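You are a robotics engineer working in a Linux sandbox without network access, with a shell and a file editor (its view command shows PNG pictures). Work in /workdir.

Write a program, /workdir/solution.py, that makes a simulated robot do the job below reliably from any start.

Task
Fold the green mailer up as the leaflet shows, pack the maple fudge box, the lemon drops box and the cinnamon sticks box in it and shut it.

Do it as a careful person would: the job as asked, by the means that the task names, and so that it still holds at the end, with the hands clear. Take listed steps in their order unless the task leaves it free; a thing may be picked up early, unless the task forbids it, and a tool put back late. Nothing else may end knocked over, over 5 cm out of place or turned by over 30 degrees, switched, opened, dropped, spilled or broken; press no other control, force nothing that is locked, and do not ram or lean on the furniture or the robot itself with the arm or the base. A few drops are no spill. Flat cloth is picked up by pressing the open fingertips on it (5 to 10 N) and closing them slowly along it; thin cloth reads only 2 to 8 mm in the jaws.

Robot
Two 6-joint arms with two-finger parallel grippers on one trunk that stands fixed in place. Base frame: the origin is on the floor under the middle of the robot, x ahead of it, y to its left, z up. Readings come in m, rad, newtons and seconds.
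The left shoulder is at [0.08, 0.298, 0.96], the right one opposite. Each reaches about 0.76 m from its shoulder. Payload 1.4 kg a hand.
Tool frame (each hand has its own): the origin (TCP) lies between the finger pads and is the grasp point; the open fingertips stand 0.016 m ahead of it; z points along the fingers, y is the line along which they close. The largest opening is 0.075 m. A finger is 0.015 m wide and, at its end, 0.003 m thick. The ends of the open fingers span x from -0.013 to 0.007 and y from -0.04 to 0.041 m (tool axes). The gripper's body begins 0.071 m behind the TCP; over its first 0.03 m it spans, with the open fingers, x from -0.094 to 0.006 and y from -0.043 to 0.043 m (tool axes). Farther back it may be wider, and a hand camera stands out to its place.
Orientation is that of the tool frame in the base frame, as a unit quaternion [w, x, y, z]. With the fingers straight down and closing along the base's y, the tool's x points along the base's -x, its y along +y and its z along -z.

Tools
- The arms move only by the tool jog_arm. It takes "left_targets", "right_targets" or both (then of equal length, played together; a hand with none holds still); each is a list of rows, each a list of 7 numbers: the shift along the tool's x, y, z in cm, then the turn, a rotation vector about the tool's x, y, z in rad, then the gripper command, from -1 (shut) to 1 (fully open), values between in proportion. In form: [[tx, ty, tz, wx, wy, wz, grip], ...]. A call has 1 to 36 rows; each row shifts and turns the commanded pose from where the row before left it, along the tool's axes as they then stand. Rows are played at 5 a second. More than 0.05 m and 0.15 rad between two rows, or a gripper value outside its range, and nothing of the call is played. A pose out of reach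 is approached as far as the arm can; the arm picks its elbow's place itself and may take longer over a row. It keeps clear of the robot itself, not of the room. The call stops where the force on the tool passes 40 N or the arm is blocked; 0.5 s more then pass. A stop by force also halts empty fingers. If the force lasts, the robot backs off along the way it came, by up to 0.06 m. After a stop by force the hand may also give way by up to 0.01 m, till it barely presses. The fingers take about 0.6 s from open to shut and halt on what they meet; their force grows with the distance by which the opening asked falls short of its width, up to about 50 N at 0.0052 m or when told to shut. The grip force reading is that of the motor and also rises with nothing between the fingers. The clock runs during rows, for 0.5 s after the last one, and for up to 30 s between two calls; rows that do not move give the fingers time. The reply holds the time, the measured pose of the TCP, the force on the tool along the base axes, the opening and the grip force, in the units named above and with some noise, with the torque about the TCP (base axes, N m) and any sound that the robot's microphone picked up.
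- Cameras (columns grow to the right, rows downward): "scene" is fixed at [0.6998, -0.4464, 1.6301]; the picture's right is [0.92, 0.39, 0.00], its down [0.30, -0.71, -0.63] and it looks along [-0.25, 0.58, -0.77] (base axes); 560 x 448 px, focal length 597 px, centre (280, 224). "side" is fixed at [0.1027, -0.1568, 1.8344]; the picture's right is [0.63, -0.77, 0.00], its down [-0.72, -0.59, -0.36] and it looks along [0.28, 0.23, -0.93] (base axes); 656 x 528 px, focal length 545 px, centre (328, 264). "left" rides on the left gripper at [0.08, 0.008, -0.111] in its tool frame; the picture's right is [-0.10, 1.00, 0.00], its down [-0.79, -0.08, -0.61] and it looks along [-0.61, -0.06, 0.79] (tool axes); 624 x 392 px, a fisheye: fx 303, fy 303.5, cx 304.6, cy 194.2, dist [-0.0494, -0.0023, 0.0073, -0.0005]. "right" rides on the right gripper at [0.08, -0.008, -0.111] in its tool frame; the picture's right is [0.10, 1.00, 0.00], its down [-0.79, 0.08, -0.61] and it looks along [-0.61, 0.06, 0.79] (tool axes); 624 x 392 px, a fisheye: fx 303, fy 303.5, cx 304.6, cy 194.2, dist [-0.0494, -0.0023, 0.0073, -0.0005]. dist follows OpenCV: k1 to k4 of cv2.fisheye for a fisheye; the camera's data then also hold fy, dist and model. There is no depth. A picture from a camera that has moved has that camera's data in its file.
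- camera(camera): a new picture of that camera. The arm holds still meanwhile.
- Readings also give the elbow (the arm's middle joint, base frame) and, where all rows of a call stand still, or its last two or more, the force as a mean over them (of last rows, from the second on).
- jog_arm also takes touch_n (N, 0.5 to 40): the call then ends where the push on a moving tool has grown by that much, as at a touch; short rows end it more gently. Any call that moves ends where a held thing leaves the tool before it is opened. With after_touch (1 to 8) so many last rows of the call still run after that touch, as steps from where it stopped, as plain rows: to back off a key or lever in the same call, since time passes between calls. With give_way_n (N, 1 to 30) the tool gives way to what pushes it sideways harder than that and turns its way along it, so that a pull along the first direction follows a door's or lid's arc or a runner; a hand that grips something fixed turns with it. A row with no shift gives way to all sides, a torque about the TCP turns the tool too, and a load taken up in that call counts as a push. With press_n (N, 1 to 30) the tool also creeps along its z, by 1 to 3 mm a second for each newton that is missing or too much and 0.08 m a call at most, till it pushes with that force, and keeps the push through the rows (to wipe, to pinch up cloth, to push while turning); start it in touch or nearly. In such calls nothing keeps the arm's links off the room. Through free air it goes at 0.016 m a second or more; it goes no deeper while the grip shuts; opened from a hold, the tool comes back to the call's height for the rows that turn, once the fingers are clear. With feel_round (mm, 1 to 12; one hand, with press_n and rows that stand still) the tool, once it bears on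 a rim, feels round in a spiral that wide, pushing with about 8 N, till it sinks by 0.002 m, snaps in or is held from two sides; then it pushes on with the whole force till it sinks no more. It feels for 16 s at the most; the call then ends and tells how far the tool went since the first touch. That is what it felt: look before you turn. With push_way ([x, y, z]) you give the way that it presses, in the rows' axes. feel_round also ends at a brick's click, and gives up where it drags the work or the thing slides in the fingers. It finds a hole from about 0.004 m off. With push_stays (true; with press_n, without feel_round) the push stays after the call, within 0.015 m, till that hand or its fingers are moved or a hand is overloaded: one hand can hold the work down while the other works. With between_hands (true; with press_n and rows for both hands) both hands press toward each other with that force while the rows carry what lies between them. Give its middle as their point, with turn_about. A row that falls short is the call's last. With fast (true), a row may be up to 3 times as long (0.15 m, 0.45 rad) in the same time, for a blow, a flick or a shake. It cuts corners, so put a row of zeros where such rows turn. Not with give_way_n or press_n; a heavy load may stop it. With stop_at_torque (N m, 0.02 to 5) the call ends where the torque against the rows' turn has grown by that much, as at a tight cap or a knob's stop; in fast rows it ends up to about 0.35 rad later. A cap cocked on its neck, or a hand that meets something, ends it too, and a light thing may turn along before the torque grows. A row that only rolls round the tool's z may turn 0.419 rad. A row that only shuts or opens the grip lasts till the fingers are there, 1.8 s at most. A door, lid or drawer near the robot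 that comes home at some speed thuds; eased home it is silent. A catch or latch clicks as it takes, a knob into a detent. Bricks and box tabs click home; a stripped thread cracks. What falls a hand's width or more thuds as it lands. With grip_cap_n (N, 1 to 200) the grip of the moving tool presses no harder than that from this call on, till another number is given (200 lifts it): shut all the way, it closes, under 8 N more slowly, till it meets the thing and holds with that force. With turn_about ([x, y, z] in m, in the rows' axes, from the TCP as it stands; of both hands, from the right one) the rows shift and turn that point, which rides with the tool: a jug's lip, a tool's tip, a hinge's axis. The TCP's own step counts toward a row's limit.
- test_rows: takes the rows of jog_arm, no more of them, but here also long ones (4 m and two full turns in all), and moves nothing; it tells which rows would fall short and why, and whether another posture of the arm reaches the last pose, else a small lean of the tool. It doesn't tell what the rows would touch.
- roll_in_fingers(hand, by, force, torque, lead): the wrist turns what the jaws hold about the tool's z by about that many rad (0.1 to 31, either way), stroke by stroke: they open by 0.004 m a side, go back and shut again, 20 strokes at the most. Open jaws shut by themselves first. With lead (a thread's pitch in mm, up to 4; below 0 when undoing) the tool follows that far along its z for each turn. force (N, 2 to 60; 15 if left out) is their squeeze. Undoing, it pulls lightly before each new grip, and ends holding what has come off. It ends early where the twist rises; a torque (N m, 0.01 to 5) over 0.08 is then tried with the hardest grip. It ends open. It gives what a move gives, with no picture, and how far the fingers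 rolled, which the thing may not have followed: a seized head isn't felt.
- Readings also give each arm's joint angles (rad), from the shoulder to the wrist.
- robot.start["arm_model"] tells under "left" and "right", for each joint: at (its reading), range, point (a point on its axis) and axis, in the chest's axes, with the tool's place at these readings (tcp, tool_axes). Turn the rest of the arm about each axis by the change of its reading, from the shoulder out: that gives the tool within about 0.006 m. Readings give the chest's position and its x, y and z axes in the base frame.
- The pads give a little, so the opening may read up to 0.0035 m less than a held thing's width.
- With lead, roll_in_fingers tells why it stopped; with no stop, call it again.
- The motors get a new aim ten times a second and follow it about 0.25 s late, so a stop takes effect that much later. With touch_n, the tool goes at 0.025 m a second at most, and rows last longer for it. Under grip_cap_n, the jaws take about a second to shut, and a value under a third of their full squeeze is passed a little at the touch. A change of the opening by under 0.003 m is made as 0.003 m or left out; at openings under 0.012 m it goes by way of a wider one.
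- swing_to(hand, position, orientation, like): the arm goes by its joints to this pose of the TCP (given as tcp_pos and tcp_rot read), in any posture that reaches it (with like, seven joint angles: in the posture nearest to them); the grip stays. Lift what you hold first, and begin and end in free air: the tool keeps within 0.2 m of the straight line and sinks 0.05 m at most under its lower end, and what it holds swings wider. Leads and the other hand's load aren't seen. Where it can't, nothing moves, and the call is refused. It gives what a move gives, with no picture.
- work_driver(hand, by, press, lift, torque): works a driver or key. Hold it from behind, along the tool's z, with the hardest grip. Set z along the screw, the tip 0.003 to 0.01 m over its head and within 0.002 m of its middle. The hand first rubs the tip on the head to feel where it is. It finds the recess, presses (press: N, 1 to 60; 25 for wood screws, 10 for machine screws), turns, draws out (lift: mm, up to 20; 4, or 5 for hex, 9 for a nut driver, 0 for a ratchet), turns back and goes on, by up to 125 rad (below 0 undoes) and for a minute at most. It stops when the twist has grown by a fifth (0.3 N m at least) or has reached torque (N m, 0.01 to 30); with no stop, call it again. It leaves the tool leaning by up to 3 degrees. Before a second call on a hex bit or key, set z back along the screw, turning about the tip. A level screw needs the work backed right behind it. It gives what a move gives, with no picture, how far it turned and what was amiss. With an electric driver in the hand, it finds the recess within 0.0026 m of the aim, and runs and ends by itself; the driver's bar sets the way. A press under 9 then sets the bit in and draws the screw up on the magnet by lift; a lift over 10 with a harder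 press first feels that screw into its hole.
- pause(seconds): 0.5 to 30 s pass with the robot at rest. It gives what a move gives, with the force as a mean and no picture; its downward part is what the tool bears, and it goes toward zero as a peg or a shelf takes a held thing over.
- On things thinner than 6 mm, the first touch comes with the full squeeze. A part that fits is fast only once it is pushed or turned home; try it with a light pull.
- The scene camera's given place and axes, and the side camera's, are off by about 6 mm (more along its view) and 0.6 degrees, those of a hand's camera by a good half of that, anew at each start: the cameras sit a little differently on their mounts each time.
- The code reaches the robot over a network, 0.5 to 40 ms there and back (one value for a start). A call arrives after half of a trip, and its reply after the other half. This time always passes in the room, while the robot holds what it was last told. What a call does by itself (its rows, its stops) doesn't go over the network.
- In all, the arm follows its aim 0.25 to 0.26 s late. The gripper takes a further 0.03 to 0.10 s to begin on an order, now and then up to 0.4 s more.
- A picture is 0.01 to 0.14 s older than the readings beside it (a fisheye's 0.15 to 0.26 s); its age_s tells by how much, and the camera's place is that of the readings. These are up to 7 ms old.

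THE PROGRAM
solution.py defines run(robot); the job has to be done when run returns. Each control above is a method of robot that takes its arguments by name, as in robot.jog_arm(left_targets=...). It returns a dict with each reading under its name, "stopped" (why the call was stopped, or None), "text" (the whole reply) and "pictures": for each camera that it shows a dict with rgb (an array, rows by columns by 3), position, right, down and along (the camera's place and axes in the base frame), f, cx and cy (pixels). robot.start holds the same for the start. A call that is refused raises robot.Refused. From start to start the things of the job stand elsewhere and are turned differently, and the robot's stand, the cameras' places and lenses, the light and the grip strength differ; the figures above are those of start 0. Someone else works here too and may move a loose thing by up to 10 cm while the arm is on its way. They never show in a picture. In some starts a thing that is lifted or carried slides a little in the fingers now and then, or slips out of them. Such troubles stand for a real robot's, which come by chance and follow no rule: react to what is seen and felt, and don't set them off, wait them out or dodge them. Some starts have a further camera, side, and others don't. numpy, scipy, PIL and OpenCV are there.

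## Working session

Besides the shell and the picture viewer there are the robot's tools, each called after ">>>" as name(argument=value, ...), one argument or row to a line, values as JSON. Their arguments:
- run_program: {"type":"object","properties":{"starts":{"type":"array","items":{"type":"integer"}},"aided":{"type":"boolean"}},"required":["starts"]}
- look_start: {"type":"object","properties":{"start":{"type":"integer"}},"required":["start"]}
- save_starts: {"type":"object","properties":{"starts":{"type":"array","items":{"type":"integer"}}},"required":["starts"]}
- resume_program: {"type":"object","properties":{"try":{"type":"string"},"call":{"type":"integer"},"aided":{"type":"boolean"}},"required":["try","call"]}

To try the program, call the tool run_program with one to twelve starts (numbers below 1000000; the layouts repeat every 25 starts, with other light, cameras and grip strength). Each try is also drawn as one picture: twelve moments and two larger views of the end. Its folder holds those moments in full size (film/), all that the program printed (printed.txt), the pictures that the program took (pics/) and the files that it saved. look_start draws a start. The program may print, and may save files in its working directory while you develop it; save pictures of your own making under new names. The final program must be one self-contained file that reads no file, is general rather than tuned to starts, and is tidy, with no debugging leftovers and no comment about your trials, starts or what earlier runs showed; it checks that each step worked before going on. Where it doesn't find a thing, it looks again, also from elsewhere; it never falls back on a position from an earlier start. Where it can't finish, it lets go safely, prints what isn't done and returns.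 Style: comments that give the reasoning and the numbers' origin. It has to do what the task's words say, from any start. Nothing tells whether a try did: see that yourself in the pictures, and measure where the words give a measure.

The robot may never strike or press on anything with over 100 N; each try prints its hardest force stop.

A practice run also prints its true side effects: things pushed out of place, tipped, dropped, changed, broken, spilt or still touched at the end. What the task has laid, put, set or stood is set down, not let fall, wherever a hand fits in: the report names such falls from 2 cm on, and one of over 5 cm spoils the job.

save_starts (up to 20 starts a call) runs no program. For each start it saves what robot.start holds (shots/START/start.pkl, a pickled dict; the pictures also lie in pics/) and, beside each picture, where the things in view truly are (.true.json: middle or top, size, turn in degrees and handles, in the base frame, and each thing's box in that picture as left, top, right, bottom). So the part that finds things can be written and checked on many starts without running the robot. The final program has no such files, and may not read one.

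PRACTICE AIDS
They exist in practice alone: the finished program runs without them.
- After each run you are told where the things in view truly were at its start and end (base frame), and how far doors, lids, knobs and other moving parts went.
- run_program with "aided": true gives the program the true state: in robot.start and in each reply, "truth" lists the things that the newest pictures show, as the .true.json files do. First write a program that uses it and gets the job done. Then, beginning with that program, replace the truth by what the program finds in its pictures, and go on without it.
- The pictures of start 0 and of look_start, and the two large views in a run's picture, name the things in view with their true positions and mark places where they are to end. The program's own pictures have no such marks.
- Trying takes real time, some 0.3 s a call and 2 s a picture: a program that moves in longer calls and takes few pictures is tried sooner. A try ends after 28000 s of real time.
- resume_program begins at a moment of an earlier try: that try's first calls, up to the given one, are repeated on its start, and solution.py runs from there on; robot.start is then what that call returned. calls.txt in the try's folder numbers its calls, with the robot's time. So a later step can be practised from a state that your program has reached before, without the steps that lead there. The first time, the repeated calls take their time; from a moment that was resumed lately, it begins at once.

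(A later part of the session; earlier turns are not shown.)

```bash
cd /workdir; cat src/h_jobs.py src/k_folds.py
```

```text
# ------------------------------------------------------- the folding strokes
# A crease keeps two thirds of what it was bent beyond 16 degrees, once it has been held
# there for a few seconds. So a wall that is to stand upright is folded nearly flat.
def kept(peak):
    return 0.665 * (peak - 16)


SHUT_TIP = TIP * Z
PINCH_ROLL, OVER_ROLL = 50, 46    # as far as the hand can roll before it meets the table, open and shut


def from_upright(options):
    return np.arccos(np.clip(-options[:, 2, 2], -1, 1)) / DEG


def finger_tips(options, way):
    """Tool points on the tip of that finger which lies in a given direction."""
    return np.sign(options[:, :, 1] @ way)[:, None] * Y + TIP * Z


def lowest_corner(options):
    return 0.005 * np.clip(-20 * options[:, 2, :1], -1, 1) * X


def pinch_jobs(m, name, spots, touch):
    """One fingertip stands on a crease, the other takes the panel's edge; the hand then rolls about the crease."""
    way, hinge = PANELS[name].way, PANELS[name].axis
    options = turn(-hinge * 2.3 * DEG) @ family(way, (-8, 0, 8), [0])    # the outer tip is lower by the card's thickness
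    tips = finger_tips(options, -way) + lowest_corner(options)
    jobs = []
    for x, y in spots:
        anchor = m.at(x, y, 3)
        steps = [Step(anchor, 0.068, m.bent({name: a}), touch, swing=turn(hinge * a * DEG), force=-Z) for a in (0, PINCH_ROLL / 2, PINCH_ROLL)]
        if name == 'front':    # it ends between the shut jaws, and is folded on from there
            steps += [Step(anchor - 0.002 * way, CARD, m.bent({name: 90 + OVER_ROLL}), touch, swing=turn(hinge * OVER_ROLL * DEG), force=-Z),
                      Step(anchor - 0.006 * way, 0.04, m.bent({name: 80}), touch, back=0.085)]
        else:
            steps += [Step(anchor + 0.03 * Z - 0.02 * way, FULL_OPEN, m.bent({name: kept(PINCH_ROLL)}), swing=steps[-1].swing)]
        jobs.append(Job([Step(anchor + 0.025 * Z, FULL_OPEN, m), *steps], options, tips, 0.0003 * np.abs(options[:, :, 2] @ hinge) / DEG))
    return jobs


LEVEL_TIPS = np.concatenate([family(turn(a * DEG * Z) @ X, range(-40, 41, 10), [0]) for a in range(0, 180, 15)])


def press_jobs(m, spots):
    """Both fingertips press a flat part of the card on the table."""
    flat = [name for name in PANELS if m.face(name)[2] > 0.99 and m.on(name, *1000 * PANELS[name].middle)[2] < TABLE + 0.008]
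    return [Job([Step(m.at(x, y, 50), 0.07, m), Step(m.at(x, y, 3), 0.07, m, (*flat, 'table'), force=-Z)],
                LEVEL_TIPS, SHUT_TIP + lowest_corner(LEVEL_TIPS), 0.00005 * from_upright(LEVEL_TIPS)) for x, y in spots]


def hold_jobs(m, s):
    """The far end of a side strip is out of the other hand's way."""
    return press_jobs(m.bent({'inner L': 0, 'inner R': 0, 'top L': 0, 'top R': 0}), [(s * 200, 0), (s * 190, 15)])


def pushing(m, name, x, y, opening=0.0, touch=(), **more):
    """The fingertip on a panel's outer face, but never in the table."""
    point = np.maximum(m.on(name, x, y, -1.5), [-9, -9, TABLE + 0.006])
    return Step(point, opening, m, (name, 'table', *touch), (PANELS[name], *m.frames[name]), **more)


def gripping(m, name, x, y, opening=CARD, **more):
    """The jaws on both faces of a panel; the options are given as on the flat blank."""
    return Step(m.on(name, x, y), opening, m, (name,), swing=m.frames[name][0], shut=opening == CARD, **more)


def back_jobs(m, peak):
    """The lid covers the back wall from behind, so a wing serves as the handle that swings both over."""
    jobs, now = [], m.angle('back')
    for (side, s), (first, last) in itertools.product(SIDES.items(), ((20, -12), (35, -20))):
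        wing = 'wing ' + side

        def at(a, bend, opening=CARD, **more):
            return gripping(m.bent({'back': a, 'lid': np.interp(a, [now, 60], [m.angle('lid'), -20]), wing: bend}), wing, s * 130, 193, opening, **more)
        start, end = at(now, first, 0.07).but(mailer=m), gripping(m.bent({'back': kept(peak)}), wing, s * 130, 193, 0.07)
        arc = [at(a, np.interp(a, [50, 120], [first, last])) for a in np.linspace(now, peak, 9)]
        steps = [start.but(back=0.05, touch=()), start, *arc, at((peak + kept(peak)) / 2, last / 2), end.but(opening=CARD, shut=True), end, end.but(back=0.05)]
        options = np.array([tool_axes(turn(s * a * DEG * Z) @ (-s * X), way * Z) for a in range(-10, 51, 10) for way in (1, -1)])
        jobs.append(Job(steps, options, 0 * Z, 0.0001 * (first - 20)))
    return jobs


def lid_jobs(m, peak, slope=92):
    """From above, the grip on a wing can bear down hard enough to fold the back wall nearly flat."""
    jobs, now, rest = [], m.angle('back'), kept(peak)
    for side, s in SIDES.items():
        wing = 'wing ' + side

        def at(a, opening=CARD, force=0):
            return gripping(m.bent({'back': a, 'lid': slope - a, wing: 0}), wing, s * 104, 210, opening, force=-force * unit([s * 0.15, 0, 1]))
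        start = at(now, 0.07).but(point=m.on(wing, s * 104, 210), mailer=m)
        arc = [at(a, force=np.interp(a, [95, peak], [0, 12])) for a in np.linspace(now, peak, 8)]
        after = m.bent({'back': rest, 'lid': -kept(peak - slope)})
        end = at(rest, 0.07).but(point=at(rest).point + 0.012 * Y, mailer=after)
        steps = [start.but(back=0.04, touch=()), start, start.but(opening=CARD, shut=True), *arc, at((peak + rest) / 2, force=6), at(rest), end,
                 end.but(point=end.point + s * 0.03 * X, back=0.03, touch=())]
        options = np.array([tool_axes(turn(s * a * DEG * Z) @ (-s * X), way * Z) for a in range(55, 81, 5) for way in (1, -1)])
        jobs.append(Job(steps, options, 0 * Z, 0.01 * np.abs(options[:, 0, 2])))
    return jobs


def hand_axes(along, camera, s=1):
    """An orientation given for the mailer's right side by the way of the fingers and of the camera; s = -1 mirrors it."""
    along, camera = np.array([along, camera]) * [s, 1, 1]
    return tool_axes(along, np.cross(along, camera))


LEANS = np.array([turn(np.array(v) * 9 * DEG) for v in itertools.product((0, -1, 1), repeat=3)])


def push_job(m, name, peak, keys, spare=16, openings=0.0, touch=()):
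    """A fingertip pushes a panel over from its outer face and lets it come back.

    Keys give, for some angles of the panel, the spot on it and the hand's orientation."""
    now, rest = m.angle(name), kept(peak)
    angles, xs, ys, axes = zip(*keys)
    orientation = Slerp(angles, Rotation.from_matrix(axes))

    def at(a):
        x, y, opening = (np.interp(a, angles, np.broadcast_to(values, len(keys))) for values in (xs, ys, openings))
        return pushing(m.bent({name: a}), name, x, y, opening, touch, swing=orientation(np.clip(a, angles[0], angles[-1])).as_matrix())
    start, end = at(now - spare).but(mailer=m, touch=touch), at(rest - spare).but(mailer=m.bent({name: rest}), touch=touch)
    arc = [at(a) for a in np.linspace(now, peak, 2 + int((peak - now) / 20))]
    steps = [start.but(back=0.045), start, *arc, at((peak + rest) / 2), at(rest), end, end.but(back=0.045)]
    tip = SHUT_TIP - np.sign(axes[0][:, 1] @ m.face(name)) * Y
    lowest = np.min([finger_points(*step.pose(LEANS, tip), step.opening)[..., 2].min(-1) for step in arc], 0)
    scraping = 2 * np.maximum(TABLE + 0.009 - lowest, 0)    # a finger that slides on the table jams
    return Job(steps, LEANS, tip, 0.008 * Rotation.from_matrix(LEANS).magnitude() + scraping, tip_first=arc[-1:])


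def front_jobs(m, peak):
    return [push_job(m, 'front', peak, [(a, s * 68, -112, hand_axes([-0.12, 0.1, -0.98], X, s)) for a in (0, 180)]) for s in SIDES.values()]


def ear_jobs(m, name, peak):
    """At first an ear is pushed low down: a higher push tips its wall in, and the ear then jams on the flat strip."""
    s, touch = SIDES[name[-1]], ('floor', 'table', 'outer ' + name[-1])
    m = m.bent({name: min(m.angle(name), -10)})    # a second push comes the same way as the first
    if name.startswith('front'):
        keys = [(-50, 85, [-0.3, 0, -0.95]), (-10, 67, [-0.45, 0.3, -0.84]), (60, 67, [-0.55, 0.3, -0.78]), (110, 88, [-0.62, 0.1, -0.78]),
                (150, 88, [-0.65, -0.13, -0.75])]
        return [push_job(m, name, peak, [(a, s * 129, -y, hand_axes(along, s * X, s)) for a, y, along in keys], 20, 0.0, touch)]
    # the wing hangs over a back ear: one finger of the open hand reaches in under it
    keys = [(-50, 85, [-0.54, -0.11, -0.83], [-0.72, -0.42, 0.53]), (-10, 67, [-0.38, -0.15, -0.91], [-0.88, -0.22, 0.4]),
            (60, 67, [-0.38, -0.1, -0.92], [-0.88, -0.22, 0.4]), (110, 88, [-0.32, 0.3, -0.9], [-0.8, -0.58, 0.1]),
            (150, 88, [-0.26, 0.59, -0.77], [-0.65, -0.69, -0.31])]
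    return [push_job(m, name, peak, [(a, s * 129, y, hand_axes(along, camera, s)) for a, y, along, camera in keys], 20, (0.05, 0.05, 0.05, 0.038, 0.026), touch)]


def nudge_jobs(m, wall):
    """Brings a wall back against the stop that its ears make, from wherever friction has left it."""
    if wall == 'front':
        name, spot, axes = wall, (-60, -112), hand_axes([0.05, 0.1, -1], X)
        states = [{wall: a} for a in (m.angle(wall) - 14, 88, 99)]
    else:
        name, spot, axes = 'wing L', (-130, 185), hand_axes([0.3, 0.1, -0.95], [0.6, -0.8, 0.1])
        states = [{wall: a, 'lid': m.angle('lid') + b} for a, b in ((m.angle(wall) - 8, -5), (88, 4), (91, 22))]
    start, *arc = (pushing(m.bent(state), name, *spot, swing=axes) for state in states)
    start = start.but(mailer=m, touch=())
    return [Job([start.but(back=0.04), start, *arc, start, start.but(back=0.04)], LEANS, SHUT_TIP, 0.008 * Rotation.from_matrix(LEANS).magnitude())]


# A strip's way up and over: the outer wall's angle, that of top and inner wall together, the spot on
# the inner wall that the one finger pushes (mm), the opening and the hand's lean.
STRIP_WAY = ((12, 40, 220, 0, 42), (28, 44, 213, 0, 38), (55, 44, 202, 0.035, 28), (80, 42, 197, FULL_OPEN, 12), (91, 50, 197, FULL_OPEN, 3),
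             (91, 75, 200, FULL_OPEN, 0), (91, 100, 206, FULL_OPEN, 0), (90, 125, 212, FULL_OPEN, 0), (89, 140, 215, 0.06, 0),
             (89, 158, 212, 0.048, 0), (90, 176, 208, 0.036, 0), (90, 180, 205, WALL, 0))


def strip_jobs(m, side):
    """One finger raises a side strip and tips its inner wall over; the other then comes down outside the outer wall."""
    s, (outer, top, inner) = SIDES[side], (f'{part} {side}' for part in ('outer', 'top', 'inner'))
    ears = {f'{wall} ear {side}': 90 for wall in ('front', 'back')}
    now, touch, jobs = m.angle(inner) + m.angle(top), (outer, top, inner, *ears), []
    options, low = family(X, range(-30, 31, 10), [0]), np.clip(70 * np.sin(now * DEG) - 2, 5, 7)
    for y, tilt in itertools.product((-15, 0, 15), (0, 12)):
        arc = [pushing(m.bent({**ears, outer: a, top: b / 2, inner: b / 2}), inner, s * r, y, opening, touch, swing=turn(s * Y * max(lean, tilt) * DEG))
               for a, b, r, opening, lean in STRIP_WAY]
        if now < 60:    # the fingertip goes in under the inner wall's edge, clear of the table, on which it would jam
            way = [Step(m.at(s * x, y, z), 0, m.bent({inner: b, top: 0}), ('table', inner), None, arc[0].swing)
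                   for x, z, b in ((256, low, now), (234, low, max(now, 25)), (224, 17, 40), (214, 32, 55))] + arc
            first = [way[0].but(point=way[0].point + 0.04 * Z, mailer=m, touch=()), way[0].but(point=m.at(s * 256, y, -2), force=-3 * Z)]
        else:    # a strip that has come undone is still curled: the outer finger raises it by its outer wall
            way = []
            for a, opening, lean in [(a, FULL_OPEN, 45) for a in np.linspace(max(m.angle(outer) - 15, 8), 91, 5)] + [(91, 0.062, 20), (91, 0.052, tilt)]:
                bent, swing = m.bent({**ears, outer: a, inner: m.angle(inner) + 20 * (lean < 20)}), turn(s * Y * lean * DEG)
                way.append(Step(bent.on(outer, s * 152, y, -1.5) - s * opening * swing @ X, opening, bent, ('table', *touch), None, swing))
            way += arc[-4:]
            first = [way[0].but(back=0.06, mailer=m, touch=()), way[0]]
        steps = [*first, *way, Step(arc[-1].point + [-s * 0.01, 0, 0.065], 0.03, arc[-1].mailer)]
        jobs.append(Job(steps, options, finger_tips(options, -s * X), 0.00005 * from_upright(options) + 0.002 * (tilt > 0)))
    return jobs


def wall_jobs(m, side):
    """The jaws take a finished side wall from above: the mailer's best handle."""
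    strip = [f'{part} {side}' for part in ('outer', 'top', 'inner', 'front ear', 'back ear')]
    options = family(X, range(-40, 41, 10), [0])
    jobs = []
    for y in (0, -25, -40):
        down = Step(m.at(SIDES[side] * 90, y, 50), WALL, m, strip, force=-Z, shut=True)
        around = down.but(opening=0.035, force=0 * Z, shut=False)
        jobs.append(Job([around.but(point=down.point + 0.06 * Z, touch=()), around, down], options, 0 * Z, 0.00005 * from_upright(options)))
    return jobs


# --------------------------------------------------- the folds, in their order
class Fold:
    """The work on one crease: its strokes, how they are played, the angles that they leave and the least that will do."""

    def __init__(self, name, least, act, jobs, result, holds=None, hands=HANDS, locks=False):
        self.name, self.least, self.act, self.jobs = name, least, act, jobs
        self.result, self.holds, self.hands, self.locks = result, holds, hands, locks

    def done(self, mailer):
        return mailer.angle(self.name) >= self.least


def strip_holds(m):
    return hold_jobs(m, -1) + hold_jobs(m, 1)


def strip_pinch(side):
    strip = [f'{part} {side}' for part in ('inner', 'top', 'outer')]
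    return Fold(strip[0], 12, 'pinch', lambda m: pinch_jobs(m, strip[0], [(SIDES[side] * 170.5, 0)], (*strip, 'table')), {strip[0]: 22})


def both_ears(wall, angle):
    return {f'{wall} ear {side}': angle for side in SIDES}


def ear_folds(side, holds, hand):
    return [Fold(name, 78, 'push', lambda m, name=name: ear_jobs(m, name, 152), {name: 87}, holds, [hand])
            for name in (f'back ear {side}', f'front ear {side}')]


def strip_fold(side, holds, hand):
    result = {f'outer {side}': 90, f'top {side}': 79, f'inner {side}': 101, f'front ear {side}': 90, f'back ear {side}': 90, 'front': 89, 'back': 89}
    return Fold(f'outer {side}', 85, 'roll_strip', lambda m: strip_jobs(m, side), result, holds, [hand], locks=True)


def wing_fold(side, hand):
    """Under 92 degrees, a wing comes down on top of the side wall."""
    return Fold('wing ' + side, 92, 'push', lambda m: wing_jobs(m, side, 158), {'wing ' + side: 98}, handle_jobs, [hand])


BESIDE_FRONT = ('front ear L', 'front ear R', 'floor', 'front', 'table')
BESIDE_BACK = ('back ear L', 'back ear R', 'wing L', 'wing R', 'outer L', 'outer R', 'back', 'table')
FRONT = [Fold('front', 55, 'raise_front', lambda m: pinch_jobs(m, 'front', [(x, -57) for x in (-70, -30, 30, 70)], BESIDE_FRONT), {'front': 73})]
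# The strips' ends are pinched up first, while nothing stands in the hand's way. Where a wall
# is folded nearly flat, its ears meet the side strips and are bent back.
WALLS = [strip_pinch('L'), strip_pinch('R'),
         Fold('back', 12, 'pinch_ear', lambda m: pinch_jobs(m, 'back', [(-108, 55), (108, 55)], BESIDE_BACK), {'back': 19}),
         Fold('back', 50, 'swing', lambda m: back_jobs(m, 128), {'back': 66, 'lid': 0}, strip_holds),
         Fold('back', 84, 'swing_over', lambda m: lid_jobs(m, 154), {'back': 91, 'lid': -31, **both_ears('back', -39)}, strip_holds, ['left']),
         Fold('front', 84, 'push_over', lambda m: front_jobs(m, 155), {'front': 93, **both_ears('front', -37)}, strip_holds, ['left']),
         *ear_folds('L', strip_holds, 'left'),
         *(Fold(wall, 86, 'nudge', lambda m, wall=wall: nudge_jobs(m, wall), {wall: 91}, strip_holds, ['left']) for wall in ('back', 'front')),
         strip_fold('L', strip_holds, 'left')]
RIGHT_SIDE = [*ear_folds('R', side_wall_jobs, 'right'), strip_fold('R', side_wall_jobs, 'right')]
# The tuck flap is only half folded: its spring is what holds the lid shut.
LID = [Fold('tuck', 55, 'swing', lambda m: tuck_jobs(m, 118), {'tuck': 69, 'lid': -38}, handle_jobs),
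       wing_fold('L', 'left'), wing_fold('R', 'right'),
       Fold('lid', 85, 'shut', shut_jobs, {'lid': 91, 'tuck': 90, 'wing L': 95, 'wing R': 95})]


# ---------------------------------------------------------- where to work
def places_near(room, mailer, step, angle):
    """Free places for the mailer, and what it costs to go there. Little else stands on the table."""
    step, yaws = (step, np.arange(-88, 89, angle) * DEG) if mailer.angle('front') >= 50 else (step / 3, [0])
    shifts = np.arange(-0.24, 0.241, step)
    moves = np.array(list(itertools.product(shifts, shifts, yaws)))
    places = mailer.place + moves
    reach = np.min([np.linalg.norm(places[:, :2] - base[:2], axis=1) for base in BASE.values()], 0)
    places = places[(reach < 0.5) & (places[:, 0] > 0.2) & (np.linalg.norm(places[:, :2] - room.cleared[:2], axis=1) < 0.26)]
    places = np.vstack([mailer.place, places[room.fits(mailer, places) > min(0, room.fits(mailer, mailer.place[None])[0])]])
    moves = np.abs(places - mailer.place)
    return places, 0.01 * np.linalg.norm(moves * [1, 1, 0.15], axis=1) + 0.002 * moves.any(1)


def top_rank(room, jobs, hand, places):
    return np.max([job.rank(room, hand, places).max(1, initial=-1) for job in jobs], 0)


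def folding_places(room, mailer, folds):
    """Places at which all these folds can be made, the roomiest first."""
    places, cost = places_near(room, mailer, 0.02, 8)
    shape, tasks = mailer.placed(), []
    for fold in folds:
        tasks.append((fold.jobs(shape), fold.holds and fold.holds(shape), fold.hands))
        shape = shape.bent(fold.result)
    for jobs, _, hands in sorted(tasks, key=lambda task: sum(job.spare.size * len(job.steps) for job in task[0])):
        score = np.max([top_rank(room, jobs, hand, places) for hand in hands], 0)
        places, cost = (a[score > -1] for a in (places, cost + score.max(initial=0) - score))
    for place in places[np.argsort(cost)][:40]:
        if all(best_pair(room, jobs, holds, place, hands)[1] for jobs, holds, hands in tasks if holds):
            yield place


def packing_places(room, mailer, boxes):
    """Places at which the boxes still outside can be packed, with as few as can be put down on the way."""
    places, cost = places_near(room, mailer, 0.04, 22)
    transfers = [Transfer(mailer, box, level) for level, box in enumerate(boxes) if not box.packed]
    found = []
    for place, price in zip(places[np.argsort(cost)], np.sort(cost)):
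        if len(found) > 5 and price > min(total for total, _ in found):
            break
        for transfer in transfers[::-1]:
            price += transfer.price(room, mailer.placed(place))
            if price > 1:
                break
        else:
            found.append((price, place))
    for _, place in sorted(found, key=lambda pair: pair[0]):
        if all(transfer.plan(room, mailer.placed(place)) for transfer in transfers):
            yield place


def plan_slide(room, mailer, goal):
    """Grips that take the mailer to a place, one after the other, each with the places that it passes."""
    if np.all(goal == mailer.place):
        return []
    start, jobs = mailer.place, [job for job in handle_jobs(mailer.placed()) if len(job.kept)]
    need = min(0, room.fits(mailer, start[None])[0] - 0.002)
    for first in sorted(itertools.product((0, 1), repeat=3), key=lambda moves: moves[0] != moves[1]):    # which of x, y and yaw change first
        via = np.where(first, goal, start)
        way = np.vstack([start] + [np.linspace(a, b, 2 + int(np.abs((b - a) / [0.012, 0.012, 0.06]).max()))[1:] for a, b in ((start, via), (via, goal))])
        if room.fits(mailer, way).min() < need:
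            continue
        ranks, legs, at = [(job, hand, job.rank(room, hand, way)) for job in jobs for hand in HANDS], [], 0
        while ranks and at < len(way) - 1:
            count, score, k, job, hand = max(((np.sum(worst > -1), worst[worst > -1].min(initial=1), k, job, hand) for job, hand, rank in ranks
                                              for k, worst in enumerate(np.minimum.accumulate(rank[at:]).T)), key=lambda found: found[:2])
            if count < 2:
                break
            legs.append((Stroke(job, hand, k, score, way[at]), way[at + 1:at + count]))
            at += count - 1
        if at == len(way) - 1:
            return legs
    return None
```

```bash
cd /workdir; cat src/n_job.py src/l_watch.py src/g_act.py
```

```text
# ------------------------------------------------------------------ the job
class Packer(Hands):
    def relocate(self, search, things):
        """Slides the mailer to the first place that a search offers and to which there is a way."""
        for _ in range(4):
            self.release()
            plans = (plan_slide(self.room, self.mailer, place) for place in search(self.room, self.mailer, things))
            legs = next((legs for legs in plans if legs is not None), None)
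            if legs is None:
                break
            print('relocate', [(s.hand, *way[-1][:2].round(3).tolist(), round(way[-1][2] / DEG)) for s, way in legs])    #D
            try:
                for stroke, way in legs:
                    self.slide(stroke, way)
                    self.inspect(stroke.hand, {})
                return True
            except Failed as trouble:
                print(f'While moving the mailer: {trouble}.')
                self.release()
                self.inspect(stroke.hand, {})
        return False

    def make_room_for(self, folds):
        """One place for all these folds if there is any, else one for the first few."""
        if not any(self.relocate(folding_places, folds[:n]) for n in sorted({len(folds), (len(folds) + 1) // 2, 1})[::-1]):
            raise NoPlace(f'there is no place at which the {folds[0].name} can be folded')

    def ready(self, fold):
        """Gives a stroke for a fold, if there is one here; the other hand then holds the mailer, if that is needed."""
        place, shape = self.mailer.place, self.mailer.placed()
        if self.holder and fold.holds and other(self.holder.hand) in fold.hands:
            rest = self.bulk(self.holder.hand)
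            for stroke in best_strokes(self.room, fold.jobs(shape), other(self.holder.hand), place, rest, 3):
                if apart(stroke.bulk(), rest) > 0.012:
                    return stroke
        self.release()
        shape = self.mailer.placed()
        _, stroke, hold = best_pair(self.room, fold.jobs(shape), fold.holds and fold.holds(shape), place, fold.hands)
        if hold:
            self.park(stroke.hand)
            self.grab(hold)
        return stroke

    def make(self, fold, later):
        for _ in range(6):
            if fold.done(self.mailer):
                return
            stroke, result = None, {}
            try:
                stroke = self.ready(fold)
                if not stroke:
                    self.make_room_for([fold, *later])
                    continue
                print(f'--- {fold.name} {fold.act} {stroke.hand} {stroke.score * 1000:.0f}')    #D
                result = fold.result
                getattr(self, fold.act)(stroke)
            except NoPlace:
                raise
            except Failed as trouble:
                print(f'While folding the {fold.name}: {trouble}.')
                result = {} if isinstance(trouble, Moved) else result
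            self.inspect(stroke.hand if stroke else self.free_hands()[0], result)
            if fold.locks and fold.done(self.mailer):
                self.eyes.expect(fold.result, 1)
        if not fold.done(self.mailer):
            raise Failed(f'the {fold.name} does not stay folded')

    def fold_all(self, folds):
        self.make_room_for(folds)
        for k, fold in enumerate(folds):
            self.make(fold, folds[k + 1:])
        self.release()

    def pack(self, box, level):
        for _ in range(7):
            plan = Transfer(self.mailer, box, level).plan(self.room, self.mailer)
            if not plan:
                if not self.relocate(packing_places, self.boxes):
                    break
                continue
            fetch, put, _ = plan
            print(f'--- {box.name} {plan[0].hand} {plan[0].score * 1000:.0f}', plan[2])    #D
            try:
                self.lift_box(fetch, box)
                self.set_box(put, box)
            except Failed as trouble:
                print(f'While packing the {box.name} box: {trouble}.')
                self.unload(fetch, box)
                self.inspect(fetch.hand, {})
            self.locate(box)
            if box.packed:
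                return
        raise Failed(f'the {box.name} box is not in the mailer')

    def pack_all(self):
        self.relocate(packing_places, self.boxes)
        for level, box in enumerate(self.boxes):
            self.pack(box, level)


# ------------------------------------------------------------------ looking
FIXED = ('scene', 'side')
# High postures from which the hands' cameras sweep the table: azimuth and wrist pitch of the left arm.
LOOK_ROUND = [((0.5, 1.3), (-0.4, 1.3)), ((1.1, 1.1), (0.05, 0.9))]


class Watcher(Worker):
    """Keeps track of where things are."""

    def __init__(self, robot):
        super().__init__(robot)
        self.boxes = [Box(name) for name in BOXES]

    def look_round(self, postures):
        views = []
        for hand, s in zip(HANDS, (1, -1)):
            self.park(other(hand))
            for azimuth, pitch in postures:
                self.travel(hand, np.r_[s * azimuth, PARK[hand][1:3], pitch, 0, 0])
                views += self.views([hand])
            self.park(hand)
        return self.views(FIXED) + views

    def adopt(self, views, reach, yaws):
        """Searches each view for the mailer, and fits them one by one, the clearest first. Gives those that fit."""
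        finds = [find_mailer([view], self.mailer, reach, yaws) for view in views]
        order, fitting = np.argsort([-score for score, _ in finds]), []
        for k, value, size in zip((0, 1, 5), finds[order[0]][1], (0.02, 0.02, 0.1)):
            self.eyes.reset(k, value, size)
        for k in order:
            fit = self.eyes.fit([views[k]])
            if fit.matches and fit.found.sum() > 40:
                self.eyes.accept(fit.state, fit.spread)
                fitting.append(views[k])
        for view in views:
            view.place(self.eyes.state)
        return fitting

    def survey(self):
        """Finds the blank, the leaflet, the boxes on their board and the table's edge."""
        views = []
        self.eyes.reset(0, 0.4, 0.4)    # the middle of what the arms can reach
        for postures in LOOK_ROUND:
            views += self.look_round(postures)
            if len(self.adopt(views, 0.45, np.arange(-180, 180, 8) * DEG)) < 2:
                continue
            mailer = self.mailer
            seen, leaflet = find_leaflet(views, mailer)
            _, near, _ = max((find_box(views, box, mailer.place, 0.55, [ON_BOARD]) for box in self.boxes[1:]), key=lambda found: found[0])
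            _, board = find_board(views, near)
            finds = [find_box(views, box, board, 0.16, [ON_BOARD]) for box in self.boxes]
            print('survey', round(seen, 2), [round(f[0], 2) for f in finds])    #D
            if min(seen, *(score for score, _, _ in finds)) > 0.6:
                break
        else:
            raise Failed('the mailer, its leaflet or a box is not to be seen')
        half = np.array([*BOARD[:2], 0]) / 2 + [0.003, 0.003, 0]
        self.room.blocks.update(leaflet=leaflet_block(leaflet), board=(np.r_[board[:2], TABLE], axes_of(board), -half, half + BOARD[2] * Z))
        for box, (_, place, _) in zip(self.boxes, finds):
            self.put(box, place)
        # the board lies square to the table, and the leaflet faces the front edge
        self.room.edges = find_table_edges(views, mailer, board[2] + np.pi * round((leaflet[2] - board[2]) / np.pi))
        self.room.cleared = mailer.place

    def stack_top(self, box):
        return TABLE + CARD + BOX_HEIGHT * sum(b.packed for b in self.boxes if b is not box)

    def put(self, box, place):
        """Notes where a box is, which also tells what it lies on."""
        middle, (origin, axes, low, high) = np.r_[place[:2], TABLE + 0.001], self.room.blocks['board']
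        box.packed = box_gap(middle, -TRAY * [0.6, 0.6, 0], TRAY * [0.6, 0.6, 1], self.mailer.origin, self.mailer.axes) < 0
        box.place, box.bottom = place, self.stack_top(box) if box.packed else ON_BOARD if box_gap(middle, low, high, origin, axes) < 0 else TABLE
        self.room.blocks[box.name] = box.block()
        if box.packed:
            del self.room.blocks[box.name]

    def calibrate(self):
        """Close views of the flat blank tell each camera's seat on its hand, and how far the joints are from their readings."""
        for hand in HANDS:
            seated = False
            for x, y, spare in ((0, 60, False), (0, 130, True), (0, 0, True), (-110, -60, False), (110, -60, False)):
                if not (seated and spare) and self.view_from([hand], self.mailer.at(x, y, 0), [0.2, 0.23], *(() if x else (-0.1, 0.015))):
                    views = self.views([hand])
                    seated = seated or self.eyes.fit_fingers(views[0])
                    if not self.check(views):
                        self.inspect(hand, {})
            print('fingers', hand, seated)    #D
            self.park(hand)

    def check(self, views):
        """Corrects the arms and the mailer by pictures, if they show it about where it should be."""
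        self.eyes.loosen(0.0007, 0.2)
        fit = self.eyes.fit(views)
        if fit.matches:
            self.eyes.accept(fit.state, fit.spread)
        return fit.matches

    def aim(self, stroke):
        """Has a look from where the hand is, and aims its stroke anew."""
        views = self.views([stroke.hand])
        seen = self.check(views) or self.check(views + self.views(FIXED))
        if not seen or np.abs((self.mailer.place - stroke.place) / [0.015, 0.015, 0.08]).max() > 1:
            raise Moved('the mailer is not where it was')
        stroke.place = self.mailer.place

    def take(self, stroke):
        self.begin(stroke)
        self.aim(stroke)

    def judge(self, views, result):
        """The best fit among the shapes between the last known one and that which a stroke should have left."""
        before, fits = {name: self.mailer.angle(name) for name in result}, []
        span = max([abs(result[name] - before[name]) for name in result], default=0)
        for share in np.linspace(1, 0, 1 + int(np.ceil(span / 22))):
            guess = self.eyes.fork()
            for name in result:
                size = 0.5 if name.startswith('top') else np.clip(abs(result[name] - before[name]) / 2, 4, 10)
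                guess.expect({name: before[name] + share * (result[name] - before[name])}, size)
            guess.rest(self.holder)
            fits.append(guess.fit(views))
            fits[-1].score += 5 * (share == 1)    # most strokes do what they should
            if fits[0].matches and all(map(fits[0].sure_of, list(result)[:1])):
                break
        return max(fits, key=lambda fit: fit.score)

    def inspect(self, hand, result):
        """Sees how the mailer stands after a stroke: first from where the hand is, then from better places."""
        self.eyes.stir(result)
        known, main, best = self.eyes, list(result)[:1], None
        for k, aim in enumerate((None, 0.2, 0.45, 0.05)):
            if best:
                self.eyes = known.fork()    # the arm goes round the likeliest shape
                self.eyes.state[MAILER] = best.state[MAILER] if best.matches else self.mailer.bent(result).state
                target = np.mean([self.mailer.on(name, *1000 * PANELS[name].middle) for name in (*main, *main, 'floor')], 0)
                try:
                    hand = self.view_from(self.free_hands(), target, [0.25, 0.3], aim, 0.01) or hand
                finally:
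                    self.eyes = known
            if not (best and best.matches):
                fixed = self.views(FIXED)
            views = fixed + self.views([hand])
            best = self.judge(views, result)
            if not best.matches:
                best = max(best, self.find_again(views, result), key=lambda fit: fit.score)
            self.judged(k, best, main)    #D
            if best.matches and (k > 1 or all(map(best.sure_of, main))):
                return self.eyes.accept(best.state, best.spread)
        raise Failed('the mailer is not to be recognised')

    def find_again(self, views, result):
        """Searches as far round the mailer's last place as someone may have moved it."""
        known, fits = self.eyes, []
        for shape in (known.mailer, known.mailer.bent(result))[:1 + bool(result)]:
            for view in views:
                view.place(known.state)
            self.eyes = known.fork()
            self.eyes.moved_to(find_mailer(views, shape, 0.15, shape.yaw + np.arange(-48, 49, 6) * DEG)[1])
            fits.append(self.judge(views, result))
            self.eyes = known
        return max(fits, key=lambda fit: fit.score)

    def locate(self, box):
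        """Looks for a box where it should be, then as far round as it may have been moved, then all over the table."""
        for reach in (0.03, 0.15, 0.5):
            if reach > 0.2:
                views = self.look_round(LOOK_ROUND[0])
            else:
                hand = self.view_from(HANDS, np.r_[box.place[:2], box.bottom], [0.25 + reach / 2, 0.3 + reach / 2], 0.2, 0.02)
                views = self.views([hand, *FIXED])
            score, place, _ = find_box(views, box, box.place, reach, [box.bottom] if reach < 0.1 else [TABLE, ON_BOARD, self.stack_top(box)])
            print('   locate', box.name, reach, round(score, 2))    #D
            if score > 0.5:
                break
        else:
            raise Failed(f'the {box.name} box is not to be seen')
        self.put(box, place)

    def aim_at(self, box, stroke):
        """Has a look from above a box, and aims the stroke anew."""
        views = self.views([stroke.hand])
        score, place, _ = find_box(views, box, box.place, 0.04, [box.bottom])
        _, place, _ = fit_box(views, box, place, box.bottom)
        place[2] += np.pi * round((stroke.place[2] - place[2]) / np.pi)
        self.aimed(box, score, place)    #D
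        if score < 0.5 or np.abs((place - stroke.place) / [0.02, 0.02, 0.2]).max() > 1:
            raise Moved('it is not where it was')
        box.place = stroke.place = place


# ------------------------------------------------------------------ acting
class Worker(Body):
    """Moves the arms through the room and plays planned strokes."""

    def __init__(self, robot):
        super().__init__(robot)
        self.room, self.eyes = Room(), Tracker(self.arms)
        self.cameras = list(robot.start['pictures'])
        self.holder = None    # the stroke by which a hand holds the mailer

    @property
    def mailer(self):
        return self.eyes.mailer

    def bulk(self, hand):
        return arm_bulk(hand, self.arms[hand].joints(), self.arms[hand].width)

    def free_hands(self):
        return [other(self.holder.hand)] if self.holder else HANDS

    def travel(self, hand, q, opening=None):
        arm = self.arms[hand]
        opening = arm.opening if opening is None else opening
        if arm.lost:
            self.recover(hand)
        way = route(self.room, hand, inverse(hand, *arm.wanted), q, max(opening, arm.width), self.mailer, self.bulk(other(hand)), arm.carried)
        arm.trim = np.zeros(6)
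        if not self.play({hand: [(*forward(hand, x)[:2], opening, NO_FORCE) for x in way]}):
            raise Failed(f'the {hand} arm was stopped on its way')
        if np.linalg.norm(arm.pose()[0] - arm.wanted[0]) > 0.04:
            self.recover(hand)
            raise Failed(f'the {hand} arm has not arrived')

    def park(self, hand):
        if np.abs(self.arms[hand].q_read - PARK[hand]).max() > 0.2:
            self.travel(hand, PARK[hand])

    def begin(self, stroke):
        """Brings the hand to the first step of a stroke; the other arm makes way if it has to."""
        hand, first = stroke.hand, stroke.steps[0]
        if not self.holder and apart(stroke.bulk(), self.bulk(other(hand))) < 0.06:
            self.park(other(hand))
        self.travel(hand, stroke.joints(first), 0.0 if first.shut else first.opening)

    def path(self, stroke, steps, pace, least=1, evenly=False):
        arm, path, axes = self.arms[stroke.hand], [], turn(stroke.place[2] * Z)
        for step in steps:
            p, R = stroke.pose(step)
            force = axes @ step.force
            wrench = np.r_[force, np.cross(to_room(stroke.place, step.point) - p, force) + axes @ step.torque]
            path += arm.line(p + stroke.shift, R, 0.0 if step.shut else step.opening, wrench, pace, least, path[-1] if path else None, evenly)
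        return path

    def follow(self, stroke, steps, pace=0.008, least=1, **options):
        return self.play({stroke.hand: self.path(stroke, steps, pace, least)}, **options)

    def miss(self, stroke, step):
        """How far the stroke's tool point is from where a step has it, in the base frame."""
        tip = stroke.tip * [1, step.opening / 2, 1]
        (p0, R0), (p1, R1) = self.arms[stroke.hand].pose(), stroke.pose(step)
        return p1 + R1 @ tip - p0 - R0 @ tip

    def settle(self, stroke, step, within=0.002):
        """Brings the tool point home in free air, against the joints' friction."""
        for _ in range(5):
            self.follow(stroke, [step, step])    # the wrist takes a moment longer to come to rest
            if np.linalg.norm(self.miss(stroke, step) + stroke.shift) < within:
                break
            self.arms[stroke.hand].correct(0.6)

    def track(self, stroke, steps, pace=0.006, rows=2, most=1.0, **options):
        """Follows steps in short calls, making up after each for what the load held the arm back."""
        path = self.path(stroke, steps, pace, 1, True)
        for k in range(0, len(path), rows):
            # card that gives way between the jaws counts as a lost load, which is no reason to give up
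            if not self.play({stroke.hand: path[k:k + rows]}, **options) and 'held thing' not in str(self.stopped):
                return False
            self.arms[stroke.hand].correct(0.6, most)
        return True

    def advance(self, stroke, arc, most=1.0, lag=1.0, **options):
        """Follows a stroke's own steps under load. A hand that is stopped, or held back too far, backs out the way it came."""
        for step in arc:
            went = self.track(stroke, [step], 0.008, most=most, **options)
            self.note('arc', stroke, step)
            if not went or np.linalg.norm(self.miss(stroke, step) + stroke.shift) > lag:
                passed = stroke.steps[:stroke.steps.index(step)]
                nearest = np.argmin([np.linalg.norm(self.miss(stroke, s)) for s in passed])
                self.arms[stroke.hand].trim = np.zeros(6)
                self.follow(stroke, [s.but(force=0 * Z) for s in passed[max(nearest, 1)::-1]], least=2)
                raise Failed('the hand was held up')

    def views(self, cameras):
        if set(cameras) & set(HANDS):
            self.wait(0.5)    # a hand camera's picture is up to 0.26 s old
        self.eyes.follow_arms()
        return [View(name, self.picture(name), self.arms, self.eyes.state) for name in cameras if name in self.cameras]

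    def view_from(self, hands, target, distances, aim=0.3, slant=0.0):
        """Brings a hand's camera to look at a point, so many rad beyond its own fingertips. Gives that hand, if any has room."""
        options = np.tile(spread(-Z, 50, 12, 12), (len(distances), 1, 1))
        sight = turn([0, aim, 0]) @ unit(-LENS * [1, 0, 1])
        tips = LENS * [1, 0, 1] + np.repeat(distances, len(options) // len(distances))[:, None] * sight
        step, strokes = Step(target, FULL_OPEN, self.mailer), []
        for hand in hands:
            effort = 0.0005 * np.abs(inverse(hand, *step.pose(options, tips)) - self.arms[hand].q_read).sum(1)
            job = Job([step], options, tips, effort + slant * (1 + (options @ sight)[:, 2]))
            strokes += best_strokes(self.room, [job], hand, np.zeros(3), self.bulk(other(hand)) if self.holder else None)
        if strokes:
            stroke = max(strokes, key=lambda s: s.score)
            self.begin(stroke)
            return stroke.hand

    def note(self, *a):    #D
        pass    #D
```

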